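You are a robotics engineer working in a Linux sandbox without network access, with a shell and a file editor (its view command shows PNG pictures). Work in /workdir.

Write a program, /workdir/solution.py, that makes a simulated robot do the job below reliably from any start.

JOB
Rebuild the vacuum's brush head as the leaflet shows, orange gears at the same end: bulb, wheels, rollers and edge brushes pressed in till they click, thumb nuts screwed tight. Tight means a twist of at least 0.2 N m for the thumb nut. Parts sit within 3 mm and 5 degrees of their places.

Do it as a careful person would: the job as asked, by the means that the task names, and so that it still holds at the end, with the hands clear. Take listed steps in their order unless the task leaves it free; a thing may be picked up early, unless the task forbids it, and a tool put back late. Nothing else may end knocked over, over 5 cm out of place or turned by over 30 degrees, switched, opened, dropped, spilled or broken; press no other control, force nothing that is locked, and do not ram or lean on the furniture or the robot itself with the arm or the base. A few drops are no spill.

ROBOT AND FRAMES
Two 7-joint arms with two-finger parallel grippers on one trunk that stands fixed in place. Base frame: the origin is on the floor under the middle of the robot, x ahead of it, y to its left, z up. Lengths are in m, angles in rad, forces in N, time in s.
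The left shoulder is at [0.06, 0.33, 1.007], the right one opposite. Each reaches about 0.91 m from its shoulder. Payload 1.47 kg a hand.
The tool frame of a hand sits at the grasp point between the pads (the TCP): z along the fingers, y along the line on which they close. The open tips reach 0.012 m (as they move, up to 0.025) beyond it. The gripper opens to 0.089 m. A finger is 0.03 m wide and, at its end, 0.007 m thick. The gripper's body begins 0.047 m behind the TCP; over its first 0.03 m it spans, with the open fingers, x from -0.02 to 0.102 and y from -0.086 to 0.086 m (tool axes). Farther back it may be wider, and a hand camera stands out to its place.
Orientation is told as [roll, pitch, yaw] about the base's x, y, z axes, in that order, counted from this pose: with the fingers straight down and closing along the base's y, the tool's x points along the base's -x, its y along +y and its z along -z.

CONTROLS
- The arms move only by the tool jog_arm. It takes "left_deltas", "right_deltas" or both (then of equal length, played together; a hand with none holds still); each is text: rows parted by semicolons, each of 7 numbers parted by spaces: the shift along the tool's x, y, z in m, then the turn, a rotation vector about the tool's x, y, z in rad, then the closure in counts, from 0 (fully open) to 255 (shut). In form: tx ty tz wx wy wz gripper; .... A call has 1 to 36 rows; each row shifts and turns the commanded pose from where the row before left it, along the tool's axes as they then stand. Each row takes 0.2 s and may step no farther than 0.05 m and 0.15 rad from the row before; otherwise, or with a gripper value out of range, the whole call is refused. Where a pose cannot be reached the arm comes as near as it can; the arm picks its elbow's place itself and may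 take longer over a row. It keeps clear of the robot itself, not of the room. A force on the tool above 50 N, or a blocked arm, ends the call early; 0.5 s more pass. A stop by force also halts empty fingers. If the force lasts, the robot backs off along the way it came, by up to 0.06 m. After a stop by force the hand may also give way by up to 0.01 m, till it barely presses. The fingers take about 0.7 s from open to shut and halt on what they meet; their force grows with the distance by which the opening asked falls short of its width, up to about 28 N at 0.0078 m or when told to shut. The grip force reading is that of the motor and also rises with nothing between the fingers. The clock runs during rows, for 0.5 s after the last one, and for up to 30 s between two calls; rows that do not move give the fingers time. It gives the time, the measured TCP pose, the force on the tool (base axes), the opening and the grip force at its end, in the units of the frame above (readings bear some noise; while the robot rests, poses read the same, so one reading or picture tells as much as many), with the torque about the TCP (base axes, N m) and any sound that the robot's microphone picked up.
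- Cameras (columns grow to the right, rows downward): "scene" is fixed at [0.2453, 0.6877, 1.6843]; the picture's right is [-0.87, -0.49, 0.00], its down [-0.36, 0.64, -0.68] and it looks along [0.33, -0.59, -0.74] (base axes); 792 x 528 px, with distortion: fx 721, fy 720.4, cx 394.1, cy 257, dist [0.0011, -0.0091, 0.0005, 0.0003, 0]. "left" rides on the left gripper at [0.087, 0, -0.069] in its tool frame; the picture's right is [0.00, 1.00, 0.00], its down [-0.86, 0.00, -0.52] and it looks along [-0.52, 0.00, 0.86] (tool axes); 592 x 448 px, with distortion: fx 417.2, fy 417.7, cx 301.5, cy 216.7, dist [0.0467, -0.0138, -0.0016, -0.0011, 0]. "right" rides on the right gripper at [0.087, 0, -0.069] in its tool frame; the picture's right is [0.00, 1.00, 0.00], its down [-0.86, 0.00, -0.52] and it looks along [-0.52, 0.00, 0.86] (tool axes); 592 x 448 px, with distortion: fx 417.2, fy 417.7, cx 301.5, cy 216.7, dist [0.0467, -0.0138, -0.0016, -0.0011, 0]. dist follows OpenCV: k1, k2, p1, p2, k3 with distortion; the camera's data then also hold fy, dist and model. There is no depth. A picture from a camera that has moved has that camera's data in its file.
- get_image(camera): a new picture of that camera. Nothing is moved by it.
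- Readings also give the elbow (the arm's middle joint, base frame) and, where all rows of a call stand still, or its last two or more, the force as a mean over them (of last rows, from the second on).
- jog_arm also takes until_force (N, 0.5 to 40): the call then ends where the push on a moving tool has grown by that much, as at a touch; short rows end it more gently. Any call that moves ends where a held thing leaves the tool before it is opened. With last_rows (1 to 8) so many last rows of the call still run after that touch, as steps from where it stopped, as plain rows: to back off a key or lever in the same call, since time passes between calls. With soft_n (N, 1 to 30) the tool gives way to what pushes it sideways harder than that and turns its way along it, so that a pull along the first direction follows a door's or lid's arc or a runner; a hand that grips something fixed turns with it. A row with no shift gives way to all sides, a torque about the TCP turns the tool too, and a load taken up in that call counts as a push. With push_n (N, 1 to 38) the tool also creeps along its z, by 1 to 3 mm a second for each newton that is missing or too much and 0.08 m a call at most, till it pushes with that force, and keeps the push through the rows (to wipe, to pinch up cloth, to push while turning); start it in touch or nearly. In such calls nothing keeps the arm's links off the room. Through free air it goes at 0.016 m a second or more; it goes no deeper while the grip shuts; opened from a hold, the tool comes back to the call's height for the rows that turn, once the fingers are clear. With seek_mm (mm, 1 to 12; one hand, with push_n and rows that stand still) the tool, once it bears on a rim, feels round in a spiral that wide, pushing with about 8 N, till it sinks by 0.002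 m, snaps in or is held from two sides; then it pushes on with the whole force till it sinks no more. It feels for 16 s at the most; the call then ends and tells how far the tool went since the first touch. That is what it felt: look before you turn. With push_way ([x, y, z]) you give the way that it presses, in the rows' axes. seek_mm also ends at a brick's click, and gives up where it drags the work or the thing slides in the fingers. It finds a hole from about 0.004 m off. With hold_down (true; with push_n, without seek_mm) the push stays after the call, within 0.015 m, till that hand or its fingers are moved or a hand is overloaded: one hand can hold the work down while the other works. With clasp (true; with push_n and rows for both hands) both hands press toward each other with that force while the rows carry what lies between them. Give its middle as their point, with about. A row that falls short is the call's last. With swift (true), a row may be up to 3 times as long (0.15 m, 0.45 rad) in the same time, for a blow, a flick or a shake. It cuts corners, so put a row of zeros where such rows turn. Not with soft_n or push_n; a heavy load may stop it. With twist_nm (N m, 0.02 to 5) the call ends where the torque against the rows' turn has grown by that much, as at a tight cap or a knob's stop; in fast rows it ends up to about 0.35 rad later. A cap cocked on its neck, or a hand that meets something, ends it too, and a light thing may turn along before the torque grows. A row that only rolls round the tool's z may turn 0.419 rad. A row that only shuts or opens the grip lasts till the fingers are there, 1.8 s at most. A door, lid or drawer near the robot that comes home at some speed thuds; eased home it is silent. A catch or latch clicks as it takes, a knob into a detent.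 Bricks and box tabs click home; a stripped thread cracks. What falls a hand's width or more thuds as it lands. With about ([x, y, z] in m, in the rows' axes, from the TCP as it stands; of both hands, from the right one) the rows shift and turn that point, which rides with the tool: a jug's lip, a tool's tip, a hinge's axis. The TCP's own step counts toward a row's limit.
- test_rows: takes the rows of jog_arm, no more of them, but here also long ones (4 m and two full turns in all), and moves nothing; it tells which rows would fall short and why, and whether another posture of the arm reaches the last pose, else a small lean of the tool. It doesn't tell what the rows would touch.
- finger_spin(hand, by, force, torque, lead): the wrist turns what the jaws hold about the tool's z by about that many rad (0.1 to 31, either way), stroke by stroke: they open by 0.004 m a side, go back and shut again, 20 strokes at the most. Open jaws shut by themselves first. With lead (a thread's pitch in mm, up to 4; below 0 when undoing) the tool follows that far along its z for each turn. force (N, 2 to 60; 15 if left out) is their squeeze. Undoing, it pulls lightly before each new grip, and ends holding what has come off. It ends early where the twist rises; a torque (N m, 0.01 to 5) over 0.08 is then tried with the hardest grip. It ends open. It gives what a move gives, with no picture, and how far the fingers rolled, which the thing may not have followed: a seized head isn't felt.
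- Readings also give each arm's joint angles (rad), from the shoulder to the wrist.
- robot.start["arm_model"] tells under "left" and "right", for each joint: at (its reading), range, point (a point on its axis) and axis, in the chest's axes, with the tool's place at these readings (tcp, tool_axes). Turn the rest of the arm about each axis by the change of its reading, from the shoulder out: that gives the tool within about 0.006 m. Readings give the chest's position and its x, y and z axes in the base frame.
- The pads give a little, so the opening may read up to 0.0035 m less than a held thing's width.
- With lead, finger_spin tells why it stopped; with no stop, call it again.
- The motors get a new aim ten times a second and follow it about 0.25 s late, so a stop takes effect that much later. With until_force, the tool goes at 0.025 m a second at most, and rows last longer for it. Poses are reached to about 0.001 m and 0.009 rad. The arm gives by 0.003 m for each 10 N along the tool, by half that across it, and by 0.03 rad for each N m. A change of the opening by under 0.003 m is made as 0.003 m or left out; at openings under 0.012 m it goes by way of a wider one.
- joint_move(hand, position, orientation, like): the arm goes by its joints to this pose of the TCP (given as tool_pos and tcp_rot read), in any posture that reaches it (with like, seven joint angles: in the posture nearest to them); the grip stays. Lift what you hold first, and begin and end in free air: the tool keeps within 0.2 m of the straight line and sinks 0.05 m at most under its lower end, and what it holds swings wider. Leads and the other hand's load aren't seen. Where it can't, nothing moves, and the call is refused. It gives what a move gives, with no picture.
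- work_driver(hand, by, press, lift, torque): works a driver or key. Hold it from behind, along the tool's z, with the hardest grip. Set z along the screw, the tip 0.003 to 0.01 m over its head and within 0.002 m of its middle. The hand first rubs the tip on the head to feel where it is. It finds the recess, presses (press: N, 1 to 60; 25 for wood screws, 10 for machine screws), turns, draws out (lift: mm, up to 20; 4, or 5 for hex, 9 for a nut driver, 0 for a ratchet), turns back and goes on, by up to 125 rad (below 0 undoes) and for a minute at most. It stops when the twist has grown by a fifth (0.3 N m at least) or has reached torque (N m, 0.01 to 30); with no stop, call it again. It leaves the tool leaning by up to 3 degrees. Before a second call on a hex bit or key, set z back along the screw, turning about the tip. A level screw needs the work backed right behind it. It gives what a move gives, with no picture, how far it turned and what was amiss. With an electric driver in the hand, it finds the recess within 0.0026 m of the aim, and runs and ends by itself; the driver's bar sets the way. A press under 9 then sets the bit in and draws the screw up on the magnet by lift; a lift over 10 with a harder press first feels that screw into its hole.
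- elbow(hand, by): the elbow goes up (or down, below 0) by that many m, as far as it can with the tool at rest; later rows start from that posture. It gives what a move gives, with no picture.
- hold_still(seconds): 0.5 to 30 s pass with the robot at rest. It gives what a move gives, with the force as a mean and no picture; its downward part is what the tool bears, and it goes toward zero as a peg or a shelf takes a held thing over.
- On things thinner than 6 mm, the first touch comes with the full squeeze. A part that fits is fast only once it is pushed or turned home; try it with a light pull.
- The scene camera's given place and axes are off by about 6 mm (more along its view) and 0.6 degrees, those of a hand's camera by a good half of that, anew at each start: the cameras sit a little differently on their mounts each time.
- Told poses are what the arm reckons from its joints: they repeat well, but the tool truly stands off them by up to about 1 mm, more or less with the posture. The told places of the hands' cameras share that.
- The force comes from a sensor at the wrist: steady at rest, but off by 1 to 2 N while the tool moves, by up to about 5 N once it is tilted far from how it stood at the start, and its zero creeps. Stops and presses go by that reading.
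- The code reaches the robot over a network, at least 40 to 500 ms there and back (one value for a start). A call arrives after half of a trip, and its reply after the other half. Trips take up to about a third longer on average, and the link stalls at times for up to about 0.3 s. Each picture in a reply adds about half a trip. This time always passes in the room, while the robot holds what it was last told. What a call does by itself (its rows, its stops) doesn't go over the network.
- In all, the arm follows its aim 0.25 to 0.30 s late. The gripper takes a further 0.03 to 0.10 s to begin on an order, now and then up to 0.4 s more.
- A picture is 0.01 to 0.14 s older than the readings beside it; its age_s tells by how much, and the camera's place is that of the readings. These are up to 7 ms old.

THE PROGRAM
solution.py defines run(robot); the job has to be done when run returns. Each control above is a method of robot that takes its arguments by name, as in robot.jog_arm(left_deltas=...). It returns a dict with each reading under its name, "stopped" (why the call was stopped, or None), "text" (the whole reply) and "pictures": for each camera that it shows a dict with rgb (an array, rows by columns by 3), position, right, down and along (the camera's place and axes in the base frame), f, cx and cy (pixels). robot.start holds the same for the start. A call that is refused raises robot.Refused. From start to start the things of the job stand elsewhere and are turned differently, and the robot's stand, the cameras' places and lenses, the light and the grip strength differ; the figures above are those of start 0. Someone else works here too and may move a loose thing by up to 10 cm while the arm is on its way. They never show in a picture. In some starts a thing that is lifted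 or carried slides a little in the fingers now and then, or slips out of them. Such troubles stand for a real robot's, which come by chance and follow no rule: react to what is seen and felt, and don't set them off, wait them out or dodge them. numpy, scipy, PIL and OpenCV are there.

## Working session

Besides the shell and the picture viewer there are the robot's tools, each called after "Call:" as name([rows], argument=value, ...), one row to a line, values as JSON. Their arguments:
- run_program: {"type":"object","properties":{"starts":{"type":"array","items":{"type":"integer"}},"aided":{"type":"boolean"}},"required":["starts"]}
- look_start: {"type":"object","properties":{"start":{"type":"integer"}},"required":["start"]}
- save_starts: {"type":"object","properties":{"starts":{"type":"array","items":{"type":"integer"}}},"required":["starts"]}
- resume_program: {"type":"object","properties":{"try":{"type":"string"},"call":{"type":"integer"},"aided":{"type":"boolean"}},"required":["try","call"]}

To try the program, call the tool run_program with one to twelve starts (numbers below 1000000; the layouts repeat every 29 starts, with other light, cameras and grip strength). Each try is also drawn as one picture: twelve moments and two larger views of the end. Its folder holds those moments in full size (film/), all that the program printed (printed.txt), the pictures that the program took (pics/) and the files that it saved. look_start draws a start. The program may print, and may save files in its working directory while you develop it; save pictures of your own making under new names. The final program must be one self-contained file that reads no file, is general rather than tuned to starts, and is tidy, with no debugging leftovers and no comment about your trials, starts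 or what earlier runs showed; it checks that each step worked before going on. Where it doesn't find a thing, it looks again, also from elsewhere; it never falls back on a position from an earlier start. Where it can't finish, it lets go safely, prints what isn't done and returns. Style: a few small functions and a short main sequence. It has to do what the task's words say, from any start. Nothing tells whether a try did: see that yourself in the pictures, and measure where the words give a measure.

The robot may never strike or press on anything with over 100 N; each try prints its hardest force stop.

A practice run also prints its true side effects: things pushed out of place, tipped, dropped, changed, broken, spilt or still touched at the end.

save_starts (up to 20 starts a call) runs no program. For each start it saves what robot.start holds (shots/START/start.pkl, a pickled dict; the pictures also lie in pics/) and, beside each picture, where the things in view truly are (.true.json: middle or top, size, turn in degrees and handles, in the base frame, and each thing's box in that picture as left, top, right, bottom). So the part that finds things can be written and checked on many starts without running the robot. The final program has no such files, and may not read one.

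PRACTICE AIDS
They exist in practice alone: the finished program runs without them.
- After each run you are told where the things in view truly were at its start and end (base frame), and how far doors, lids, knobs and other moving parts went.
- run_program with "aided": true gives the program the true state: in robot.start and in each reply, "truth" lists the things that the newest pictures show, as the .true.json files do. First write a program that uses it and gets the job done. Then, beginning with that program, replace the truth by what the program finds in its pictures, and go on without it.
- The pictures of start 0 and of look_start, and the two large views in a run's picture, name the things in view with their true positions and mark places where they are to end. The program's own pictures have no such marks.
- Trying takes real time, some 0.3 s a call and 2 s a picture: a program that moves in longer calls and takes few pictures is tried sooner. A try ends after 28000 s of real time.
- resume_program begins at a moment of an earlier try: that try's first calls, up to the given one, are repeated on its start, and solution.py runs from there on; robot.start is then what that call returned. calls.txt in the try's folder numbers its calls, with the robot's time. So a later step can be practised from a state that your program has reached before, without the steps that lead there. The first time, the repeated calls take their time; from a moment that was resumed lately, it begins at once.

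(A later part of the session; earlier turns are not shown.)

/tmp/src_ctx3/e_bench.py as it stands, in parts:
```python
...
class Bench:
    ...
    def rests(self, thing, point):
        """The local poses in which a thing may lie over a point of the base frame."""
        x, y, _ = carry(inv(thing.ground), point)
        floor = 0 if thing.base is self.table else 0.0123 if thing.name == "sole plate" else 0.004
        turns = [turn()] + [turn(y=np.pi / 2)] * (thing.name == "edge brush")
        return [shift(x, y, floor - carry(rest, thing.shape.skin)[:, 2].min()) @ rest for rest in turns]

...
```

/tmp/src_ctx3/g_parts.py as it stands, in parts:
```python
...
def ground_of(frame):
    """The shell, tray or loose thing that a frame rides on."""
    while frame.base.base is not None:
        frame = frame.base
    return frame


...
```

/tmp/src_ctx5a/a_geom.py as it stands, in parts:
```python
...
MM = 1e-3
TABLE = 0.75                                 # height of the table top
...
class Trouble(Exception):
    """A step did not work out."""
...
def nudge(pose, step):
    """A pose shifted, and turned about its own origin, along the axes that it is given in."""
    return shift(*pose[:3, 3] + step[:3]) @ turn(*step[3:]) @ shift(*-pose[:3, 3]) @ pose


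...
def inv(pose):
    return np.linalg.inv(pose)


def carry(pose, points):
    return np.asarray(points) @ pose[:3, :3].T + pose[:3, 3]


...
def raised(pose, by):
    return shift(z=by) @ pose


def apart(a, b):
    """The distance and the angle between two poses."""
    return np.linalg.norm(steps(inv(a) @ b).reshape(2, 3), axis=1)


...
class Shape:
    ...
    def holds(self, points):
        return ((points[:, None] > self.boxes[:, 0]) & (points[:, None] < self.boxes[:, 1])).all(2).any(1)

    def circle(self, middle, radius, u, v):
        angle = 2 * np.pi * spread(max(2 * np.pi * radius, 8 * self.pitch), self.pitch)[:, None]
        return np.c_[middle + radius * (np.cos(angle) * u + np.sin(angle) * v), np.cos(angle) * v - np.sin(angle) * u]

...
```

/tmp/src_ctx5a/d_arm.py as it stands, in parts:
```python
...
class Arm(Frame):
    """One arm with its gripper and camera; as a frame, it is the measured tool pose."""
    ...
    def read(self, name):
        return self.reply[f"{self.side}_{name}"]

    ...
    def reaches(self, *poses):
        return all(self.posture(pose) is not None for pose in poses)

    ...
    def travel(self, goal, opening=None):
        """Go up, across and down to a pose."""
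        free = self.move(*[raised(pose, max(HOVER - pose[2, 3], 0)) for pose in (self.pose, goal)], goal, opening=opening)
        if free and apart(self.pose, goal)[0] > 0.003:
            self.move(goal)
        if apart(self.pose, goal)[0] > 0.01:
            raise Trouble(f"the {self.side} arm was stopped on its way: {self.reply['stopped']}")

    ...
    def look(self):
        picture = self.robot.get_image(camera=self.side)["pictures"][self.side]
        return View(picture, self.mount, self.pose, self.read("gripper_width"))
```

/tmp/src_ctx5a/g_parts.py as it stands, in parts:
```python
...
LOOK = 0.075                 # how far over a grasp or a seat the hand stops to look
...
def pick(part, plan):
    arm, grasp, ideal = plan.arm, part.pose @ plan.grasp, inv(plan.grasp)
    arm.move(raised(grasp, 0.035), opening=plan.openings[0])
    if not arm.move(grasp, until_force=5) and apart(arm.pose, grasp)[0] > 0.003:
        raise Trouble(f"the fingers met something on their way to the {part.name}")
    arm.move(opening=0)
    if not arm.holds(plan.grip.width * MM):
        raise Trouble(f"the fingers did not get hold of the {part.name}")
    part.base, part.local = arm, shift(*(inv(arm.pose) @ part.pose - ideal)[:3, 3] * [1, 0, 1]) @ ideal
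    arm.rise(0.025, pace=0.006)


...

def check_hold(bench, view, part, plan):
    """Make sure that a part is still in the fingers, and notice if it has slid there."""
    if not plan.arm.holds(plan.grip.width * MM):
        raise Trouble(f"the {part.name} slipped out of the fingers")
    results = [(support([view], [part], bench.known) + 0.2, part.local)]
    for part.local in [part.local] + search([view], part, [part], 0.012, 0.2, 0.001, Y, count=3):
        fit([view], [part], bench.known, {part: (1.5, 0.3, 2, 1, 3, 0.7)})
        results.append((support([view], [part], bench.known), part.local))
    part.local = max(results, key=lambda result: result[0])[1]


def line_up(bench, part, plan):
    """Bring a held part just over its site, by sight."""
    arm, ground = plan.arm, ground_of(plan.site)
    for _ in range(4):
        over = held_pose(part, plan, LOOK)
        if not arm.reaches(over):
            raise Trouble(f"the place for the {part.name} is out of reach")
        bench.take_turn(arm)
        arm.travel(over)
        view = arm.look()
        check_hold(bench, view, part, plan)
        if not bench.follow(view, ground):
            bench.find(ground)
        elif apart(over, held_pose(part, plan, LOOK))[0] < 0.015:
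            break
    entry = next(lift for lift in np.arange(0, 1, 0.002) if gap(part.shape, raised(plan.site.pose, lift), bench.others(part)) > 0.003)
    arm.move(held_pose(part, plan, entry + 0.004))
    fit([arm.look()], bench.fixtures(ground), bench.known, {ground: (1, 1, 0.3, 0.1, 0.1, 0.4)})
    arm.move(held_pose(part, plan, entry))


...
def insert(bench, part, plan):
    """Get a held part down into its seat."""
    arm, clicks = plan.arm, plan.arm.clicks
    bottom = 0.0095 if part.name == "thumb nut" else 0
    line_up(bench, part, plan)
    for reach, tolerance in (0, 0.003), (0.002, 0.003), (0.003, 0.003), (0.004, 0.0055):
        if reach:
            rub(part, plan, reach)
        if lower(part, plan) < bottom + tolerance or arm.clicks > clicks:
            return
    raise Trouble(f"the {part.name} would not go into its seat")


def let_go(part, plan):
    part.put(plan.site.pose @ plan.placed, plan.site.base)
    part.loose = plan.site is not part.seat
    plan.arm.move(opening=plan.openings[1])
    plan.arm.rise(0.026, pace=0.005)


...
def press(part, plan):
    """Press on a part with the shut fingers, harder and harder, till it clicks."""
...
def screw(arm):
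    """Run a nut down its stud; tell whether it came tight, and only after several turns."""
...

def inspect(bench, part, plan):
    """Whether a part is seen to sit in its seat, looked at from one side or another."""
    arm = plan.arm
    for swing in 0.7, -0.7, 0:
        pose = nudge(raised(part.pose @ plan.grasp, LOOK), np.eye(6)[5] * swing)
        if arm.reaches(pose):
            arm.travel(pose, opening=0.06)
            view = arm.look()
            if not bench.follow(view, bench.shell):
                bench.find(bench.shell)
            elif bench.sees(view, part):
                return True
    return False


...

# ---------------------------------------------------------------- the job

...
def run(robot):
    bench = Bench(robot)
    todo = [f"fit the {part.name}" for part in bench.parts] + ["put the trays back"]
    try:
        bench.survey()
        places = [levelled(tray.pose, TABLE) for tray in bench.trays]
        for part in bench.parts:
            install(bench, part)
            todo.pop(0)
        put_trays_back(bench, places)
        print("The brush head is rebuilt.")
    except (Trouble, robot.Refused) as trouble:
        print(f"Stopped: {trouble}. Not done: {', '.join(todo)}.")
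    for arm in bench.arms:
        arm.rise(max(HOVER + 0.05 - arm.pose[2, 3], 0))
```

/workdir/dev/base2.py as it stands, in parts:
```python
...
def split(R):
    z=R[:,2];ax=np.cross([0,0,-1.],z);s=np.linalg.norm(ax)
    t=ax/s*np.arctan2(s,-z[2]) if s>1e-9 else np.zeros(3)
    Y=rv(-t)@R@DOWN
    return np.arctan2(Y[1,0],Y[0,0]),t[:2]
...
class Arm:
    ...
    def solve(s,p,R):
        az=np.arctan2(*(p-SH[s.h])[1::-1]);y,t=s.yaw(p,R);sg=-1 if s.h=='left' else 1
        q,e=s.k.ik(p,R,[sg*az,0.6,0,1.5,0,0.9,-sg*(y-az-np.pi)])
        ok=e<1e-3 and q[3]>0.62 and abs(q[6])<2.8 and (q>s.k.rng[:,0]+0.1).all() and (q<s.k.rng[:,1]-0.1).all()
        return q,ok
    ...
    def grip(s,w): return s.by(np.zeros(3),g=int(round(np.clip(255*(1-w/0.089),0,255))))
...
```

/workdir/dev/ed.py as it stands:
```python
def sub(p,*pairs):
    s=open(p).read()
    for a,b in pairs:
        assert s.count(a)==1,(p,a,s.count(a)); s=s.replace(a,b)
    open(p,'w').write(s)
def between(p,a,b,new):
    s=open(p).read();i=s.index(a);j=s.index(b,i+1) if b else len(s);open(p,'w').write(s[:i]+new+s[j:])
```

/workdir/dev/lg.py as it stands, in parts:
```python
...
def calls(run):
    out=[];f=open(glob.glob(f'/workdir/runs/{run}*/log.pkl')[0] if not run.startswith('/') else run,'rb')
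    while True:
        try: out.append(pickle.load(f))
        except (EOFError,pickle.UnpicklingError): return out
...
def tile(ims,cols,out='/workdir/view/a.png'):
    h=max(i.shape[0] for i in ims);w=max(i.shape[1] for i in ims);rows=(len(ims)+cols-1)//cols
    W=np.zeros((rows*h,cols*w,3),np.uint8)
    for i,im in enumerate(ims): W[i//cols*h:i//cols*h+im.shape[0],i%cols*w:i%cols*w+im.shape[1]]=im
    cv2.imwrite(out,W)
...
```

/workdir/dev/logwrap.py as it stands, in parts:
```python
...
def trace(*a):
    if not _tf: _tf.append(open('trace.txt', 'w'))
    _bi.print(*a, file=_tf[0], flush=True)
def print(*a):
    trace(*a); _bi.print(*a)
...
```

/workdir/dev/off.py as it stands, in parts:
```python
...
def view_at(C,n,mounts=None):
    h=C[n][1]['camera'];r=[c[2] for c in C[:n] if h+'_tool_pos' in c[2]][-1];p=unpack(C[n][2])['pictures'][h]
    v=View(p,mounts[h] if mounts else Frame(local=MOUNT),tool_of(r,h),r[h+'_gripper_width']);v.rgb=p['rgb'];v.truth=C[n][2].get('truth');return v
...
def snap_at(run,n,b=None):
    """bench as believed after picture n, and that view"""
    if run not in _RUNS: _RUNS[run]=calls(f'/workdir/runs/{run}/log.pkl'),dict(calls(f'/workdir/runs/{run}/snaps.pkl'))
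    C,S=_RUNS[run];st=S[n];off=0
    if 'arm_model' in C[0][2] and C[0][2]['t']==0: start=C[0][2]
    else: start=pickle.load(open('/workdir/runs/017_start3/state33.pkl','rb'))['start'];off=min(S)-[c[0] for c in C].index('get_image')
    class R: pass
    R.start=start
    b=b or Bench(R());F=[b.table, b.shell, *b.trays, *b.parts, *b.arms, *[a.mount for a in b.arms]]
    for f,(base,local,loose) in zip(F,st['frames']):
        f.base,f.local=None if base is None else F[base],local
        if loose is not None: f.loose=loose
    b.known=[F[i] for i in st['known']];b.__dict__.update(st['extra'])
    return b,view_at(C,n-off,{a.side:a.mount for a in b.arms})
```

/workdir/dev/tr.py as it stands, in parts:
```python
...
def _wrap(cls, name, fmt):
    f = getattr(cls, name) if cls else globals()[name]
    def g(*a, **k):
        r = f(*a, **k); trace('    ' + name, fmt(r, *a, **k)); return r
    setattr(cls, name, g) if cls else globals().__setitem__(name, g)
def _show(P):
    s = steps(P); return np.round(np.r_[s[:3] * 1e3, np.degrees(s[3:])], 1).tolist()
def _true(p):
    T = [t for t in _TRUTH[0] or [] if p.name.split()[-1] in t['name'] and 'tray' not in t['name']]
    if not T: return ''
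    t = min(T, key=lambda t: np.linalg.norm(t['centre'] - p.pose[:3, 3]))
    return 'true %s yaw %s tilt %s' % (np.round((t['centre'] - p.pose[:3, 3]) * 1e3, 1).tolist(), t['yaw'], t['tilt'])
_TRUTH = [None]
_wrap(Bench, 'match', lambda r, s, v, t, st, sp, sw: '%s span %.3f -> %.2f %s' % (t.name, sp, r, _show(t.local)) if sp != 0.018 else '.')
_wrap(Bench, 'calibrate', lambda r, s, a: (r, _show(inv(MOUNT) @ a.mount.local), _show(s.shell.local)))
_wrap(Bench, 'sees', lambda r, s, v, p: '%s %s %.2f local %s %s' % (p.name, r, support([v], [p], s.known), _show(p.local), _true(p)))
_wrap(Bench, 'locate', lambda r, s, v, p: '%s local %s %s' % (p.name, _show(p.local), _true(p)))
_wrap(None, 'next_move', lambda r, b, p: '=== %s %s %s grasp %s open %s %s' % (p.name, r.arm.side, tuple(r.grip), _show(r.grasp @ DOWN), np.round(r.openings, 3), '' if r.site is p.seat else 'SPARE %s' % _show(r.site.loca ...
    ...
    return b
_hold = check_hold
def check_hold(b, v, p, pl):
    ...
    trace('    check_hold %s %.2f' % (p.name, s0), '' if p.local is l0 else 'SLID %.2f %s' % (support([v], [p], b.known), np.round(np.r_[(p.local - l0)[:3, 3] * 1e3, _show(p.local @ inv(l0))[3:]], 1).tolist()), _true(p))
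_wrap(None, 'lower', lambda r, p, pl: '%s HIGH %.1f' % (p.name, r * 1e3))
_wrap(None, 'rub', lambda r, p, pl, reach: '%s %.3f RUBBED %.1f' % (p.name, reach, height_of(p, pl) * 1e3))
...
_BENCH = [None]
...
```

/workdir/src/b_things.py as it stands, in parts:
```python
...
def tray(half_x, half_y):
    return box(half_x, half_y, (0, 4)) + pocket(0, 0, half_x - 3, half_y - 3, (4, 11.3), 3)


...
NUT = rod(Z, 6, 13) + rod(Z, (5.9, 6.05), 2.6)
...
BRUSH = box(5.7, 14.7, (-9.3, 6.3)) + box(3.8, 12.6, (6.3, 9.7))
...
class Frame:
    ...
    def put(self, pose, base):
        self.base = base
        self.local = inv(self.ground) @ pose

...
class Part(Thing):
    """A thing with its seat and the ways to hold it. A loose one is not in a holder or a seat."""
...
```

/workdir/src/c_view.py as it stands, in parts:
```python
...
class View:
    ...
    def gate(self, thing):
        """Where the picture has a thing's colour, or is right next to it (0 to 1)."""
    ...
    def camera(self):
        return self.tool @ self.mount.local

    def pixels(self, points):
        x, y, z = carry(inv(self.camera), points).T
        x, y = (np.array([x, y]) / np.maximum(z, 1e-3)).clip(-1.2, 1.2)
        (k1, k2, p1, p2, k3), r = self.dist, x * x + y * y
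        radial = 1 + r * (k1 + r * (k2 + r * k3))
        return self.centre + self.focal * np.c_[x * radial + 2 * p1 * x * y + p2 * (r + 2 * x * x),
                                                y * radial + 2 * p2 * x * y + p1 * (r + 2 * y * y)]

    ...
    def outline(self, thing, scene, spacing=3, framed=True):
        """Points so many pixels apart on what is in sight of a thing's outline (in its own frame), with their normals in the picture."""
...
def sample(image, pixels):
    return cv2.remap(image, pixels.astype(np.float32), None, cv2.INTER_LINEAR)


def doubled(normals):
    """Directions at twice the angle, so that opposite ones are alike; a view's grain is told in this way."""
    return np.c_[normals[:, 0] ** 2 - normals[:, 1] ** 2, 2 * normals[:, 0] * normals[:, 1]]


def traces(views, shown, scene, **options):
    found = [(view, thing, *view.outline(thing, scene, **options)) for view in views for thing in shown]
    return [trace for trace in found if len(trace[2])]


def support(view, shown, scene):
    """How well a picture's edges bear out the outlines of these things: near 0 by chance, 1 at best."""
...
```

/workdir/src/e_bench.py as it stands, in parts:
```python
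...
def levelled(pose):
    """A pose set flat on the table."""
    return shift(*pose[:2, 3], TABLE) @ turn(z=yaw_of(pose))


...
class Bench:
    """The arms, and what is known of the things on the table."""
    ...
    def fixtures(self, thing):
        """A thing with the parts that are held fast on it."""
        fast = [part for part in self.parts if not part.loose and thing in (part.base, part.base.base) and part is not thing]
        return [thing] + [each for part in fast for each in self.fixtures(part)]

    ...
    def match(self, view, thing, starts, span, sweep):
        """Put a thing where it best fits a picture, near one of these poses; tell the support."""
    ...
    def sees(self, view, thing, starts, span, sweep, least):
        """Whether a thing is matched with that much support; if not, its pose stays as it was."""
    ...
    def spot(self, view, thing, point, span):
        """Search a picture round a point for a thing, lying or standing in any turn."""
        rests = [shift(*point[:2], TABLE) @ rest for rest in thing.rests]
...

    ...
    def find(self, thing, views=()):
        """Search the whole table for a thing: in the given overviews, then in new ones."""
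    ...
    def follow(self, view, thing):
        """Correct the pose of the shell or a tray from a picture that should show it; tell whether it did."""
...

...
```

```bash
cd /workdir && python3 dev/brief.py 016 017 | cut -c1-330; cat dev/lg.py; cat dev/fake.py; cat /tmp/mk.py
```

```text
===== 016_start0
 s0.64 L h0.66[-0.1,1.8,0.8] H11.3 r9.5 H-0.7 >#81 circuit board (1.5, 0, 0) 11.3 r9.5 -0.7 h0.64 H10.9 r-1.0 H-1.1 >#92 circuit board (-1, 1.5, 2) 10.9 r-1.0 -1.1 h0.64[0.0,1.6,1.3] H-1.5 s0.50 >#103 True s0.72 L h0.48 SLID#1110.64 [-1.1,-0.1,1.2,0.2,-3.9,-0.0] H8.5 r0.0 H0.0 >#119 bulb (2, 1, 0) 8.5 r0.0 0.0 h0.60t4 H7.5 r-0.4
===== 017_start0
 WIDE#41(nut 0.36) WIDE#44(nut 0.37) WIDE#46(nut 0.00) WIDE#48(nut 0.32) >#48 Stopped: the thumb nut is nowhere to be seen. Not done: fit the circui end t142 #50
===== 017_start1

33 sole plate t92: L L h0.34 low#75(shell 0.46) H15.5 r13.9 H14.0 r14.4 H13.9 r13.5 H13.8 >#88 Mishap: the sole plate would not go into its seat. h0.32 H13.6 r2.8 H2.6 s0.71
103 front roller t282: s0.56[-1.2,210.0,-0.0] L[-1.2,210.0,-0.0] h0.19[108.3,-128.8,-108.5] SLID#1110.50 [-6.0,-0.1,6.7,0.0,-7.0,-0.0] H4.2 r3.7 H3.9 r2.8 H2.7 SNAP13.7 s0.61[106.1,-135.5,-40.8]
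130 front roller t343: low#132(tray 0.38) s0.30[-1.0,-2.2,-0.1] L[-1.1,0.7,3.3] h0.08[-0.4,-1.3,1.8] SLID#1380.53 [-2.5,-0.0,-1.9,0.0,4.5,0.1] H1.4 SNAP31.1 s0.57
153 squeegee t391: low#155(tray 0.44) s0.75[-1.5,-5.8,-0.9] L[-1.5,-5.8,-0.9] h0.39[-0.0,17.3,0.3] SLID#1610.80 [-12.0,0.1,0.6,-0.5,-11.0,0.6] H7.2 r7.3 H7.1 r6.3 H6.1 r4.1 H4.0 s0.24[0.2,19.7,7.0]t6 s0.32[-0.4,19.5,7.1]t6 s0.77[-0.5,19.2,6.5]t6
182 edge brush t469: SPARE low#184(tray 0.45) L[10.0,164.0,3.4] SPARE low#186(tray 0.44) L[9.3,163.9,3.1] h0.44[-114.8,63.0,-69.1] SLID#1920.72 [-0.6,-0.0,2.1,-0.8,2.0,0.4] low#192(tray 0.49) H-2.2 SPARE low#200(tray 0.40) L[-114.7,64.4,2.4] h0.75[-109.6,131.3,-76.3] low#206(tray 0.43) H1.8 L[-112.5,132.2,0.1] L[-113.6,132.8,-1.
238 edge brush t580: L[-1.6,0.7,-1.1] h0.66 H7.2 r7.1 H7.1 r2.4 H2.4 SNAP31.3 s0.70
267 trays t645: >#299 The brush head is rebuilt. end t724 #301
===== 017_start10

39 sole plate t129: L L h0.39 H12.3 r0.2 H0.1 s0.70
92 front roller t255: low#94(tray 0.43) s0.57[1.4,209.7,0.5] L[1.4,209.7,0.5] h0.22[59.4,-140.1,-118.2] SLID#1000.51 [1.2,-0.1,-2.0,-0.0,4.0,-0.1] H13.7 r13.3 H13.4 r3.8 H3.8 r1.8 H1.8 SNAP14.9 s0.59[61.6,-132.6,-40.7]
122 front roller t320: low#124(tray 0.41) s0.34[-0.1,-1.8,0.4] L[-0.1,-1.8,0.4] h0.10[-1.1,-9.5,11.8]t10 SLID#1300.51 [-8.1,-0.1,11.0,0.0,0.3,0.1] H2.1 #167THUD LIMIT#167 LIMIT#168 s0.09[-6.2,207.1,-797.6]t4 low#179(shell 0.48) s0.05[-6.1,207.1,-797.1]t4 >#179 Mishap: the front roller did not stay in its seat. WIDE#192(roller 0.
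337 squeegee t844: s0.90[0.1,1.6,-0.8] L[0.1,1.6,-0.8] h0.59 H10.9 r1.0 H0.8 s0.81
356 edge brush t887: SPARE low#358(tray 0.41) Lt90 SPARE low#360(tray 0.42) Lt90 h0.69[-1.2,1.7,-0.4]t15 low#366(tray 0.45) H0.5 L L h0.20[0.3,1.6,1.7] SLID#3820.70 [-0.1,-0.2,2.4,-0.3,-2.5,0.1] H0.6 SNAP30.5 s0.48[0.4,3.2,0.9]
397 edge brush t967: >#397 Mishap: no hand can take the edge brush to its place. >#397 Mishap: no hand can take the edge brush to its place. >#397 Mishap: no hand can take the edge brush to its place. >#397 Mishap: no hand can take the edge brush to its place. >#397 Mishap: no hand can take the edge brush to its place. >#397 Mis
397 trays t967: >#429 The brush head is rebuilt. end t1064 #431
===== 017_start3

33 sole plate t84: low#70(tray 0.46) L L h0.47 H1.5 s0.63
86 front roller t222: low#88(tray 0.43) s0.49[-0.6,210.9,-0.1] L[-0.6,210.9,-0.1] h0.52[56.4,-130.4,-116.8] SNAP2.1 H0.1 s0.55[57.5,-133.7,-42.3]
102 front roller t252: low#104(tray 0.39) s0.32[-0.1,-3.2,-1.4] L[-0.2,-2.1,2.0] h0.19 SLID#1100.52 [-0.4,0.1,-1.9,0.0,4.7,0.0] H12.4 r12.1 H12.2 r11.7 H11.7 r11.9 H11.5 >#123 Mishap: the front roller would not go into its seat. h0.48[0.8,-1.8,0.8] H1.5 SNAP15.5 s0.54t22
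140 squeegee t328: low#142(tray 0.48) s0.77[0.4,-7.1,-1.4] L[0.4,-7.1,-1.4] h0.49[0.5,6.4,-3.0]t2 SLID#1480.81 [0.3,-0.2,0.3,0.5,-0.6,-0.6] H12.8 r11.6 H11.3 r10.4 H10.1 r6.2 H6.1 >#161 Mishap: the squeegee would not go into its seat. h0.74[1.3,7.3,-1.5]t5 H12.1 r5.1 H5.0 r4.6 H4.7 r4.1 H4.1 low#182(shell 0.46) s0.29[-0.4,7.6,5.
184 edge brush t429: SPARE low#186(tray 0.43) L[18.7,174.3,-0.9]t90 SPARE low#188(tray 0.45) L[19.5,173.8,-1.4]t90 h0.64[-99.6,122.5,-80.8]t90 low#194(tray 0.44) H1.1 L[-100.7,132.8,-4.4]t90 L[-100.7,133.2,-4.7]t90 h0.31[-15.9,-92.8,-116.0]t90 SLID#2100.77 [-3.4,-0.0,5.7,0.1,-1.9,-0.1] H0.2 SNAP30.3 low#225(shell 0.49) s0.60[-14
225 edge brush t507: SPARE low#227(tray 0.42) Lt90 h0.35[0.6,1.9,-2.1]t15 SLID#2330.77 [0.9,0.1,-2.6,0.1,2.6,0.0] low#233(tray 0.45) H3.3 L L[-0.5,2.9,-1.1] h0.58[0.2,-3.2,0.3] low#250(shell 0.49) H2.9 SNAP22.9 s0.62
264 trays t578: >#297 The brush head is rebuilt. end t653 #299
import pickle,cv2,numpy as np,glob,sys
def calls(run):
    out=[];f=open(glob.glob(f'/workdir/runs/{run}*/log.pkl')[0] if not run.startswith('/') else run,'rb')
    while True:
        try: out.append(pickle.load(f))
        except (EOFError,pickle.UnpicklingError): return out
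def unpack(r):
    return {**r,'pictures':{k:{**p,'rgb':cv2.imdecode(p['rgb'],1)} for k,p in r['pictures'].items()}}
def tile(ims,cols,out='/workdir/view/a.png'):
    h=max(i.shape[0] for i in ims);w=max(i.shape[1] for i in ims);rows=(len(ims)+cols-1)//cols
    W=np.zeros((rows*h,cols*w,3),np.uint8)
    for i,im in enumerate(ims): W[i//cols*h:i//cols*h+im.shape[0],i%cols*w:i%cols*w+im.shape[1]]=im
    cv2.imwrite(out,W)
def nice(rgb,sc=1,label=''):
    im=rgb.astype(np.float32);im=(255*(im/np.percentile(im,99.5)).clip(0,1)**0.75).astype(np.uint8)[...,::-1]
    im=cv2.resize(im,None,fx=sc,fy=sc,interpolation=cv2.INTER_CUBIC if sc>1 else cv2.INTER_AREA)
    cv2.putText(im,label,(4,14),0,0.5,(0,255,255),1);return im
if __name__=='__main__':  # lg.py cols scale run:n,n,n ...
    ims=[]
    for a in sys.argv[3:]:
        run,ns=a.split(':');C=calls(run+'/' if 'start' in run else run) if False else calls('/workdir/runs/'+run+'/log.pkl')
        for n in ns.split(','):
            for k,p in unpack(C[int(n)][2])['pictures'].items(): ims.append(nice(p['rgb'],float(sys.argv[2])*592/p['rgb'].shape[1],f'{run} #{n} {k}'))
    tile(ims,int(sys.argv[1]))
# replay a log offline against the current solution.py, as far as the calls agree:  fake.py run
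import sys,os;sys.path.insert(0,'/workdir/dev')
from lg import *
C=calls('/workdir/runs/'+sys.argv[1]+'/log.pkl');os.makedirs('/tmp/replay',exist_ok=True);os.chdir('/tmp/replay')
class End(BaseException): pass
class R:
    start=unpack(C[0][2]);n=0
    class Refused(Exception): pass
    def __getattr__(s,name):
        def call(**k):
            R.n+=1
            if R.n>=len(C) or C[R.n][0]!=name or (len(sys.argv)>2 and R.n>int(sys.argv[2])): print('diverged at',R.n,name,str(k)[:200]);raise End
            return unpack(C[R.n][2])
        return call
exec(compile(open('/workdir/solution.py').read(),'/workdir/solution.py','exec'))
try: run(R())
except End: pass
import sys
src=open('/workdir/dev/fake.py').read().replace("'/tmp/replay'","'/tmp/replay_'+sys.argv[1]")
exec(src)
```

```bash
cd /workdir && cat > /tmp/e1.py <<'EOF'
import sys;sys.path.insert(0,'/workdir/dev')
from ed import *
g='/workdir/src/g_parts.py'
between(g,'def check_hold','def line_up','')
sub(g,('''        view = arm.look()
        check_hold(bench, view, part, plan)
        if not bench.follow(view, ground):''','''        if not arm.holds(plan.grip.width * MM):
            raise Trouble(f"the {part.name} slipped out of the fingers")
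        if not bench.follow(arm.look(), ground):'''),
('(0.004, 0.0055):','(0.004, 0.0045 if part.clicks else 0.003):'),
('levelled(tray.pose, TABLE)','levelled(tray.pose)'))
between(g,'def inspect','# ---------------------------------------------------------------- the job','''def inspect(bench, part, plan, tolerance):
    """Make sure that a part is seen within that distance of its seat, from one side or another."""
    arm = plan.arm
    for swing in 0.7, -0.7, 0:
        pose = nudge(raised(plan.site.pose @ plan.placed @ plan.grasp, LOOK), np.eye(6)[5] * swing)
        if arm.reaches(pose):
            arm.travel(pose, opening=0.06)
            view = arm.look()
            if not bench.follow(view, bench.shell):
                bench.find(bench.shell)
            elif bench.sees(view, part, [plan.site.pose @ plan.placed], 0.012, 0.03, 0.3) and apart(part.pose, plan.site.pose)[0] < tolerance:
                return part.put(plan.site.pose @ plan.placed, plan.site.base)
    raise Trouble(f"the {part.name} does not sit in its seat")


def fasten(bench, part, plan):
    """Put a held part into its seat, press or screw it home, and check that it stays there."""
    arm, clicks = plan.arm, plan.arm.clicks
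    insert(bench, part, plan)
    tight = part.name != "thumb nut" or screw(arm)
    let_go(part, plan)
    for _ in range(3 * part.clicks):
        if arm.clicks == clicks:
            inspect(bench, part, plan, 0.006)
            press(part, plan)
    inspect(bench, part, plan, 0.003)
    if not tight or part.clicks and arm.clicks == clicks:
        print(f"Not sure: the {part.name} sits in its seat, but gave no sign of being fast.")


''')
t='/workdir/dev/tr.py'
sub(t,("""_wrap(Bench, 'sees', lambda r, s, v, p: '%s %s %.2f local %s %s' % (p.name, r, support([v], [p], s.known), _show(p.local), _true(p)))
""","""_wrap(None, 'inspect', lambda r, b, p, pl, tol: '%s %s' % (p.name, _true(p)))
"""),("_show(t.local)) if sp != 0.018","_show(inv(t.seat.pose) @ t.pose) + ['SEAT'] if hasattr(t, 'seat') and t.base is t.seat.base and not t.loose else _show(t.local)) if sp != 0.018"))
between(t,'_hold = check_hold',"_wrap(None, 'lower'","""_look = Arm.look
def _look2(s):
    v = _look(s)
    for p in _BENCH[0].parts:
        if p.base is s: trace('    held %s %s' % (p.name, _true(p)))
    return v
Arm.look = _look2
""")
EOF
python3 /tmp/e1.py && cat > /tmp/t9.py <<'EOF'
# supports with gating on the pictures of earlier runs
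exec(open('/workdir/dev/off.py').read())
_m=Bench.match;last=[0]
def mm(s,*a): last[0]=_m(s,*a);return last[0]
Bench.match=mm
import re
for run in sys.argv[1:]:
    tr=open(f'/workdir/runs/{run}/trace.txt').read().split('\n');n=0;out=[];b=None;t0=time.time();jobs=[]
    for l in tr:
        m=re.match(r'  #(\d+) pic',l)
        if m: n=int(m[1])
        m=re.match(r'    match (.*) span (\S+) -> (\S+)',l)
        if m and m[2]=='0.012' and n>30: jobs.append((n,m[1],float(m[3])))
        m=re.match(r'    sees (.*) (True|False) (\S+)',l)
        if m: jobs.append((n,m[1],float(m[3])))
    for n,name,old in jobs:
        try: b,v=snap_at(run,n,b)
        except KeyError: continue
        c=[t for t in [b.shell,*b.trays,*b.parts] if t.name==name];th=min(c,key=lambda t:np.linalg.norm((t.pose-v.tool)[:3,3]))
        p0=th.pose
        if th in b.parts: b.follow(v,ground_of(th));p0=th.pose;ok=b.sees(v,th,[th.pose],0.012,0.03,0.3)
        else: ok=b.sees(v,th,[levelled(th.pose)],0.012,0.06,0.8*th.sure)
        out.append('%d %s %.2f>%.2f(%.1f)%s'%(n,name.split()[-1] if 'tray' not in name else 'T',old,last[0],1e3*apart(p0,th.pose)[0],'' if ok else '!!'))
    print(run,'; '.join(out),round(time.time()-t0),flush=True)
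EOF
(python3 /tmp/t9.py 017_start1 017_start10 > /tmp/o1 2>&1 &  python3 /tmp/t9.py 017_start3 > /tmp/o2 2>&1; wait); cat /tmp/o1 /tmp/o2
```

```text
017_start1 35 T 0.62>0.62(0.0); 43 T 0.62>0.62(0.0); 47 T 0.59>0.65(2.8); 55 T 0.62>0.66(1.0); 57 shell 0.78>0.74(0.2); 65 shell 0.78>0.73(0.1); 67 T 0.60>0.69(2.4); 69 T 0.69>0.64(2.0); 75 shell 0.46>0.70(2.8); 92 shell 0.68>0.68(0.4); 103 shell 0.63>0.63(0.1); 103 plate 0.71>0.71(0.0); 105 T 0.51>0.46(2.1); 105 roller 0.56>0.51(2.0); 111 shell 0.56>0.51(0.8); 130 shell 0.51>0.50(0.4); 130 roller 0.61>0.58(0.4); 132 T 0.38>0.41(2.8); 132 roller 0.30>0.56(3.7); 138 shell 0.52>0.52(0.2); 153 shell 0.62>0.62(0.1); 153 roller 0.57>0.58(0.1); 155 T 0.44>0.53(6.0); 155 squeegee 0.75>0.67(8.1); 161 shell 0.72>0.71(0.3); 178 shell 0.52>0.52(0.5); 178 squeegee 0.24>0.69(13.4); 180 shell 0.60>0.60(0.2); 180 squeegee 0.32>0.70(12.7); 182 shell 0.69>0.68(0.2); 182 squeegee 0.77>0.85(10.6); 184 T 0.45>0.50(3.0); 186 T 0.44>0.47(1.2); 192 T 0.49>0.53(2.2); 200 T 0.40>0.48(1.4); 206 T 0.43>0.44(1.5); 214 T 0.63>0.52(3.2); 216 T 0.64>0.62(0.6); 222 shell 0.62>0.63(0.3); 238 shell 0.48>0.46(1.4); 238 brush 0.68>0.54(0.6); 240 T 0.54>0.58(3.1); 246 shell 0.65>0.65(0.0); 267 shell 0.62>0.62(0.3); 267 brush 0.70>0.59(0.2); 270 shell 0.71>0.69(0.1); 278 shell 0.69>0.66(0.1); 280 T 0.59>0.60(0.0); 288 T 0.63>0.63(0.2); 291 T 0.66>0.71(1.9); 299 T 0.69>0.73(1.4) 106
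017_start10 42 T 0.66>0.62(0.2); 50 T 0.65>0.63(0.3); 53 T 0.52>0.67(4.1); 61 T 0.61>0.64(1.4); 63 shell 0.81>0.77(0.1); 71 shell 0.85>0.80(0.1); 73 T 0.51>0.60(0.6); 75 T 0.55>0.58(0.2); 81 shell 0.73>0.73(0.1); 92 shell 0.64>0.64(0.1); 92 plate 0.70>0.70(0.1); 94 T 0.43>0.46(0.6); 94 roller 0.57>0.56(0.4); 100 shell 0.57>0.57(0.1); 122 shell 0.53>0.53(0.2); 122 roller 0.59>0.55(0.3); 124 T 0.41>0.49(2.6); 124 roller 0.34>0.52(0.1); 130 shell 0.57>0.57(0.1); 177 shell 0.53>0.54(0.1); 177 roller 0.09>0.00(0.0)!!; 179 shell 0.48>0.54(0.1); 179 roller 0.05>0.00(0.0)!!; 181 shell 0.68>0.67(0.3); 189 shell 0.68>0.68(0.1); 192 shell 0.55>0.55(0.1); 213 shell 0.56>0.57(1.1); 234 shell 0.52>0.53(0.0); 255 shell 0.57>0.57(0.4); 276 shell 0.57>0.51(1.8); 297 shell 0.56>0.56(0.2); 318 shell 0.56>0.56(0.3); 339 T 0.52>0.56(0.8); 339 squeegee 0.90>0.69(8.3); 345 shell 0.68>0.68(0.1); 356 shell 0.63>0.62(0.1); 356 squeegee 0.81>0.81(0.1); 358 T 0.41>0.40(4.4); 360 T 0.42>0.43(7.7); 366 T 0.45>0.49(2.1); 374 T 0.57>0.57(1.8); 376 T 0.58>0.61(1.0); 382 shell 0.61>0.62(0.1); 397 shell 0.54>0.51(0.1); 397 brush 0.48>0.59(2.0); 399 shell 0.65>0.64(0.5); 407 shell 0.69>0.66(0.1); 410 T 0.65>0.63(0.1); 418 T 0.65>0.63(0.3); 421 T 0.58>0.69(8.9); 429 T 0.63>0.67(3.2) 74
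017_start3 35 T 0.59>0.59(0.1); 43 T 0.58>0.59(0.1); 47 T 0.55>0.63(1.7); 55 T 0.56>0.64(0.6); 58 shell 0.81>0.78(0.1); 66 shell 0.76>0.75(0.1); 70 T 0.46>0.62(6.8); 72 T 0.58>0.66(0.9); 78 shell 0.68>0.67(0.2); 86 shell 0.55>0.58(0.6); 86 plate 0.63>0.67(0.6); 88 T 0.43>0.48(1.1); 88 roller 0.49>0.55(2.1); 94 shell 0.53>0.55(0.8); 102 shell 0.52>0.53(0.6); 102 roller 0.55>0.57(0.1); 104 T 0.39>0.42(2.7); 104 roller 0.32>0.57(1.5); 110 shell 0.54>0.56(0.4); 127 shell 0.51>0.51(2.5); 140 shell 0.62>0.62(0.3); 140 roller 0.54>0.57(0.2); 142 T 0.48>0.56(6.8); 142 squeegee 0.77>0.70(1.4); 148 shell 0.62>0.61(0.3); 165 shell 0.62>0.66(0.7); 182 shell 0.46>0.48(0.8); 182 squeegee 0.29>0.78(6.1); 184 shell 0.54>0.56(0.2); 184 squeegee 0.35>0.79(4.8); 186 T 0.43>0.52(7.1); 188 T 0.45>0.51(3.7); 194 T 0.44>0.47(2.9); 202 T 0.58>0.64(1.8); 204 T 0.60>0.64(3.1); 210 shell 0.60>0.61(0.1); 225 shell 0.49>0.51(0.7); 225 brush 0.60>0.61(0.2); 227 T 0.42>0.49(7.0); 233 T 0.45>0.45(5.5); 241 T 0.57>0.64(1.9); 243 T 0.50>0.62(4.9); 250 shell 0.49>0.45(1.4); 264 shell 0.57>0.59(0.6); 264 brush 0.62>0.53(0.1); 268 shell 0.67>0.69(1.9); 276 shell 0.68>0.67(0.2); 278 T 0.61>0.61(0.2); 286 T 0.59>0.60(0.1); 289 T 0.59>0.61(2.6); 297 T 0.60>0.63(2.8) 117
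```

```bash
cd /workdir && cat > /tmp/t8.py <<'EOF'
exec(open('/workdir/dev/off.py').read())
_m=Bench.match;last=[0]
def mm(s,*a): last[0]=_m(s,*a);s.lastpose=a[1].pose;return last[0]
Bench.match=mm
ims=[]
for run in sorted(glob.glob('/workdir/runs/007*')+glob.glob('/workdir/runs/017*'))[int(sys.argv[1])::2]:
    C=calls(run+'/log.pkl')
    class R: start=C[0][2]
    b=Bench(R());P=[n for n in range(1,len(C)) if C[n][0]=='get_image'][:4]
    V=[view_at(C,n) for n in P];out=[];t0=time.time()
    T=[t for v in V for t in v.truth]
    ex=[Part(p.name,BRUSH if 'brush' in p.name else NUT,b.table,np.eye(4),None,None,p.turns,p.rests[1:],True) for p in (b.parts[-1],)];b.parts+=ex
    for th,vs in [(b.shell,V[3:]),(b.trays[1],V[2:3])]+[(p,V[2:] if p in ex else V[2:3]) for p in b.parts if p.loose]:
        for v in vs:
            ok=b.spot(v,th,[.68,v.camera[1,3],TABLE],.25)
            if 'brush' in th.name:
                th.put(b.lastpose,th.base);u=v.pixels([th.pose[:3,3]])[0]
                im=cv2.getRectSubPix(v.rgb,(56,56),tuple(map(float,u)));im=cv2.resize(im,None,fx=3,fy=3,interpolation=cv2.INTER_CUBIC)[...,::-1].copy()
                pts,_=v.outline(th,[th])
                for q in (v.pixels(carry(th.pose,pts))-u+28)*3: cv2.circle(im,(int(q[0]),int(q[1])),0,(255,0,255))
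                cv2.putText(im,'%s %.2f'%('x' if th in ex else run[-8:],last[0]),(2,12),0,0.45,(0,255,255),1);ims.append(im)
        if th not in ex: b.known+=b.fixtures(th)
tile(ims,8,'/tmp/t8_%s.png'%sys.argv[1])
EOF
(python3 /tmp/t8.py 0 & python3 /tmp/t8.py 1; wait) && python3 -c "
import cv2,numpy as np
cv2.imwrite('/workdir/view/a.png',np.vstack([cv2.imread('/tmp/t8_%d.png'%i) for i in (0,1)]))" && echo ok
```

```text
ok
```

View /workdir/view/a.png

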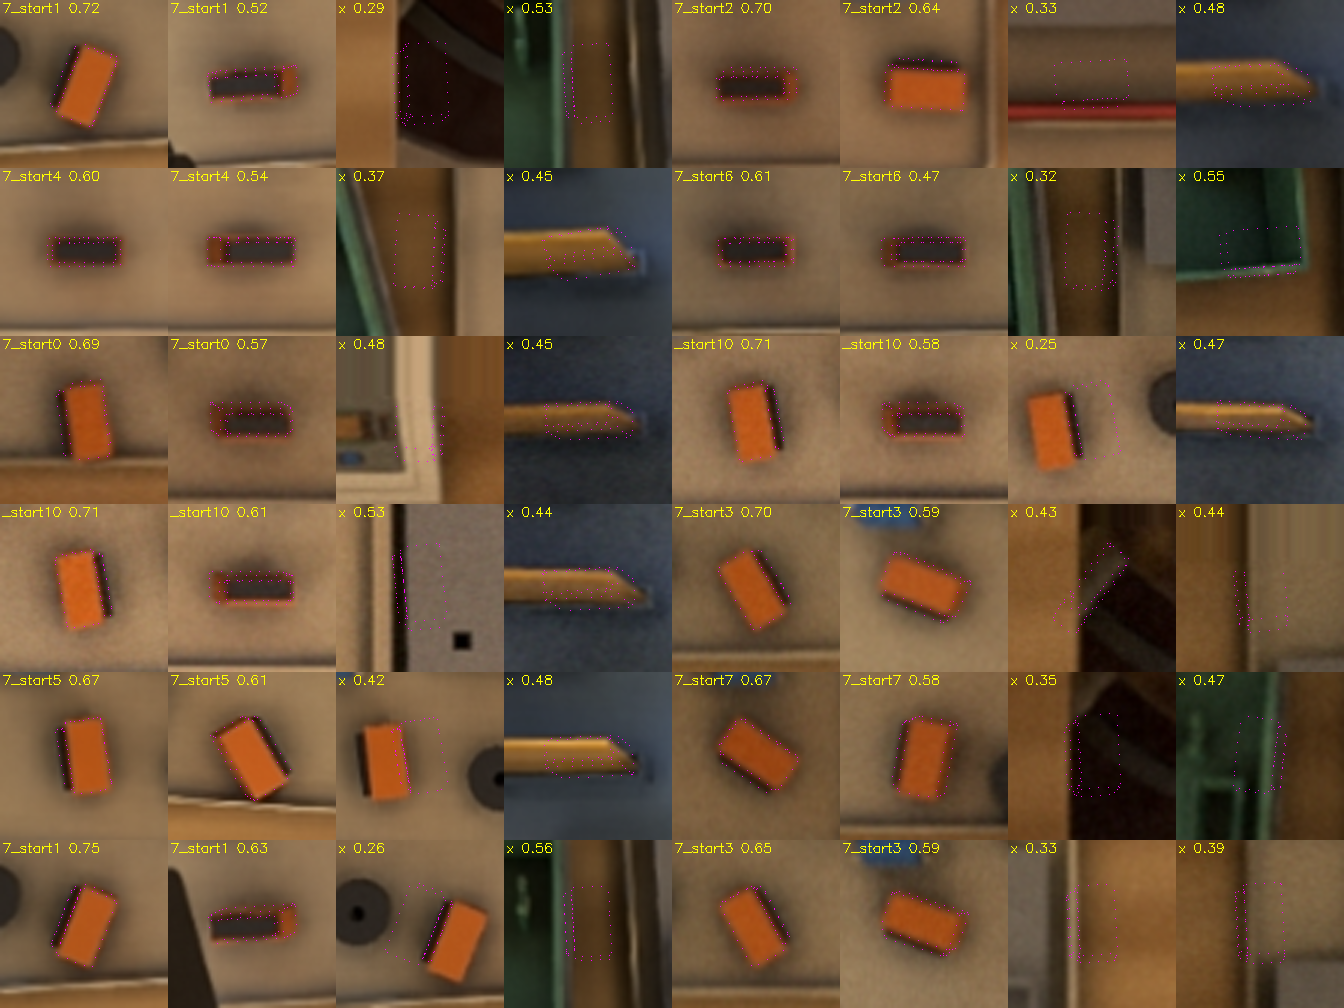

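```bash
cd /workdir && cat > /tmp/t10.py <<'EOF'
exec(open('/workdir/dev/off.py').read())
for run in sorted(glob.glob('/workdir/runs/007*')+glob.glob('/workdir/runs/017*')+glob.glob('/workdir/runs/013*')):
    C=calls(run+'/log.pkl');P=[n for n in range(1,len(C)) if C[n][0]=='get_image'][:4]
    v=view_at(C,P[2]);out=[]
    for t in v.truth:
        if 'edge brush' in t['name']:
            u=v.pixels([t['centre']])[0].astype(int);h=v.hues[max(u[1]-14,0):u[1]+14,max(u[0]-14,0):u[0]+14].reshape(-1,2)
            if len(h): k=np.argsort(-h[:,0])[:40];out.append(h[k].mean(0))
    w=v.pixels([(0.56+0.02*i,-0.33+0.02*j,TABLE) for i in range(18) for j in range(-15,15)]);w=w[((w>0)&(w<[591,447])).all(1)].astype(int)
    h=v.hues[w[:,1],w[:,0]];k=np.argsort(-h[:,0])[int(len(h)*.05):int(len(h)*.15)]
    print(run[-11:],'brush',*out,'wood',h[k].mean(0))
EOF
python3 /tmp/t10.py
```

```text
/007_start1 brush [ 0.58 -0.61] wood [ 0.35 -0.51]
007_start10 brush [ 0.71 -1.03] wood [ 0.38 -0.55]
/007_start2 brush [ 0.58 -0.57] wood [ 0.4  -0.54]
/007_start3 brush [ 0.67 -0.85] wood [ 0.36 -0.54]
/007_start4 brush [ 0.42 -0.37] wood [ 0.35 -0.51]
/007_start5 brush [ 0.7  -1.03] wood [ 0.36 -0.56]
/007_start6 brush [ 0.42 -0.38] wood [ 0.34 -0.51]
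/007_start7 brush [ 0.7  -0.92] wood [ 0.39 -0.57]
/013_start0 brush [ 0.73 -0.99] wood [ 0.4  -0.57]
/013_start1 brush [ 0.57 -0.63] wood [ 0.36 -0.52]
/013_start2 brush [ 0.53 -0.47] wood [ 0.41 -0.53]
/013_start4 brush [ 0.48 -0.39] wood [ 0.35 -0.52]
/017_start0 brush [ 0.74 -1.01] wood [ 0.4  -0.56]
/017_start1 brush [ 0.59 -0.69] wood [ 0.36 -0.51]
017_start10 brush [ 0.71 -0.98] wood [ 0.38 -0.54]
/017_start3 brush [ 0.7  -0.98] wood [ 0.36 -0.53]
```

```bash
cd /workdir && cat > /tmp/e1.py <<'EOF'
import sys;sys.path.insert(0,'/workdir/dev')
from ed import *
between('/workdir/src/c_view.py','def support','def fit','''def support(view, shown, scene):
    """How well a picture's edges bear out the outlines of these things, lengthwise and across: near 0 by chance, 1 at best."""
    found, sought = np.zeros((2, 2)), 2.5 * np.eye(2)
    for _, thing, points, normals in traces([view], shown, scene):
        pixels = view.pixels(carry(thing.pose, points))[None]
        votes = (sample(view.grain, pixels)[0] * doubled(normals)).sum(1) * sample(view.gate(thing), pixels)[0]
        found, sought = found + normals.T * votes @ normals, sought + normals.T @ normals
    return np.sort(np.linalg.eigvals(np.linalg.solve(sought, found)).real) @ [0.7, 0.3]


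''')
EOF
python3 /tmp/e1.py; cat > /tmp/t8.py <<'EOF'
exec(open('/workdir/dev/off.py').read())
_m=Bench.match;last=[0]
def mm(s,*a): last[0]=_m(s,*a);return last[0]
Bench.match=mm
for run in sorted(glob.glob('/workdir/runs/007*')+glob.glob('/workdir/runs/017*'))[int(sys.argv[1])::2]:
    C=calls(run+'/log.pkl')
    class R: start=C[0][2]
    b=Bench(R());P=[n for n in range(1,len(C)) if C[n][0]=='get_image'][:4]
    V=[view_at(C,n) for n in P];out=[];t0=time.time()
    T=[t for v in V for t in v.truth]
    ex=[Part(p.name,BRUSH if 'brush' in p.name else NUT,b.table,np.eye(4),None,None,p.turns,p.rests[1:],True) for p in (b.parts[12],b.parts[-1])];b.parts+=ex
    for th,vs in [(b.shell,V[1::2]),(b.trays[0],V[:1]),(b.trays[1],V[2:3])]+[(p,V[2:] if p in ex else V[2:3]) for p in b.parts if p.loose]:
        for v in vs:
            ok=b.spot(v,th,[.68,v.camera[1,3],TABLE],.25)
            t=min([t for t in T if th.name in t['name']],key=lambda t:np.linalg.norm(t['centre'][:2]-th.pose[:2,3]),default=None)
            d=0 if th in ex or not t else 1e3*np.linalg.norm(t['centre'][:2]-th.pose[:2,3])
            out.append('%s%s %.2f%s'%('x' if th in ex else '',th.name.split()[-1],last[0],'(%.0f)'%d if d>12 else ''))
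        if th not in ex: b.known+=b.fixtures(th)
    print(run[-11:],' '.join(out),round(time.time()-t0),flush=True)
EOF
(python3 /tmp/t8.py 0 & python3 /tmp/t8.py 1; wait)
```

```text
/007_start1 shell 0.73 shell 0.74 tray 0.57 tray 0.59 plate 0.64 nut 0.81(70) nut 0.65 brush 0.60(163) brush 0.52 xnut 0.36 xnut 0.33 xbrush 0.10 xbrush 0.10 63
007_start10 shell 0.71 shell 0.71 tray 0.60 tray 0.56 plate 0.59 nut 0.81 nut 0.80(42) brush 0.63 brush 0.59(157) xnut 0.26 xnut 0.26 xbrush 0.16 xbrush 0.12 66
/007_start2 shell 0.54 shell 0.67 tray 0.55 tray 0.55 plate 0.63 nut 0.74 nut 0.72(52) brush 0.62 brush 0.58(214) xnut 0.30 xnut 0.25 xbrush 0.09 xbrush 0.12 50
/007_start3 shell 0.70 shell 0.61 tray 0.60 tray 0.57 plate 0.53 nut 0.81(66) nut 0.78 brush 0.58(181) brush 0.45(154) xnut 0.38 xnut 0.39 xbrush 0.45 xbrush 0.61 51
/007_start4 shell 0.71 shell 0.69 tray 0.59 tray 0.60 plate 0.61 nut 0.83 nut 0.78(62) brush 0.60 brush 0.49(159) xnut 0.32 xnut 0.30 xbrush 0.49 xbrush 0.44 52
/007_start5 shell 0.67 shell 0.72 tray 0.59 tray 0.61 plate 0.66 nut 0.83 nut 0.80(60) brush 0.60 brush 0.51(162) xnut 0.39 xnut 0.26 xbrush 0.16 xbrush 0.30 52
/007_start6 shell 0.59 shell 0.71 tray 0.60 tray 0.60 plate 0.55 nut 0.83(67) nut 0.72 brush 0.59 brush 0.47(161) xnut 0.37 xnut 0.32 xbrush 0.47 xbrush 0.20 55
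/007_start7 shell 0.70 shell 0.58 tray 0.55 tray 0.53 plate 0.57 nut 0.81(55) nut 0.66 brush 0.65(176) brush 0.51 xnut 0.26 xnut 0.32 xbrush 0.21 xbrush 0.20 55
/017_start0 shell 0.68 shell 0.69 tray 0.60 tray 0.56 plate 0.64 nut 0.80 nut 0.76(67) brush 0.67 brush 0.51(172) xnut 0.34 xnut 0.33 xbrush 0.24 xbrush 0.11 52
/017_start1 shell 0.73 shell 0.71 tray 0.56 tray 0.60 plate 0.67 nut 0.81(70) nut 0.70 brush 0.64(163) brush 0.56 xnut 0.39 xnut 0.32 xbrush 0.22 xbrush 0.10 51
017_start10 shell 0.68 shell 0.73 tray 0.60 tray 0.54 plate 0.58 nut 0.79(43) nut 0.78 brush 0.60 brush 0.54(159) xnut 0.25 xnut 0.33 xbrush 0.16 xbrush 0.21 53
/017_start3 shell 0.73 shell 0.62 tray 0.59 tray 0.55 plate 0.58 nut 0.80(66) nut 0.77 brush 0.59(180) brush 0.50(154) xnut 0.33 xnut 0.39 xbrush 0.50 xbrush 0.61 53
```

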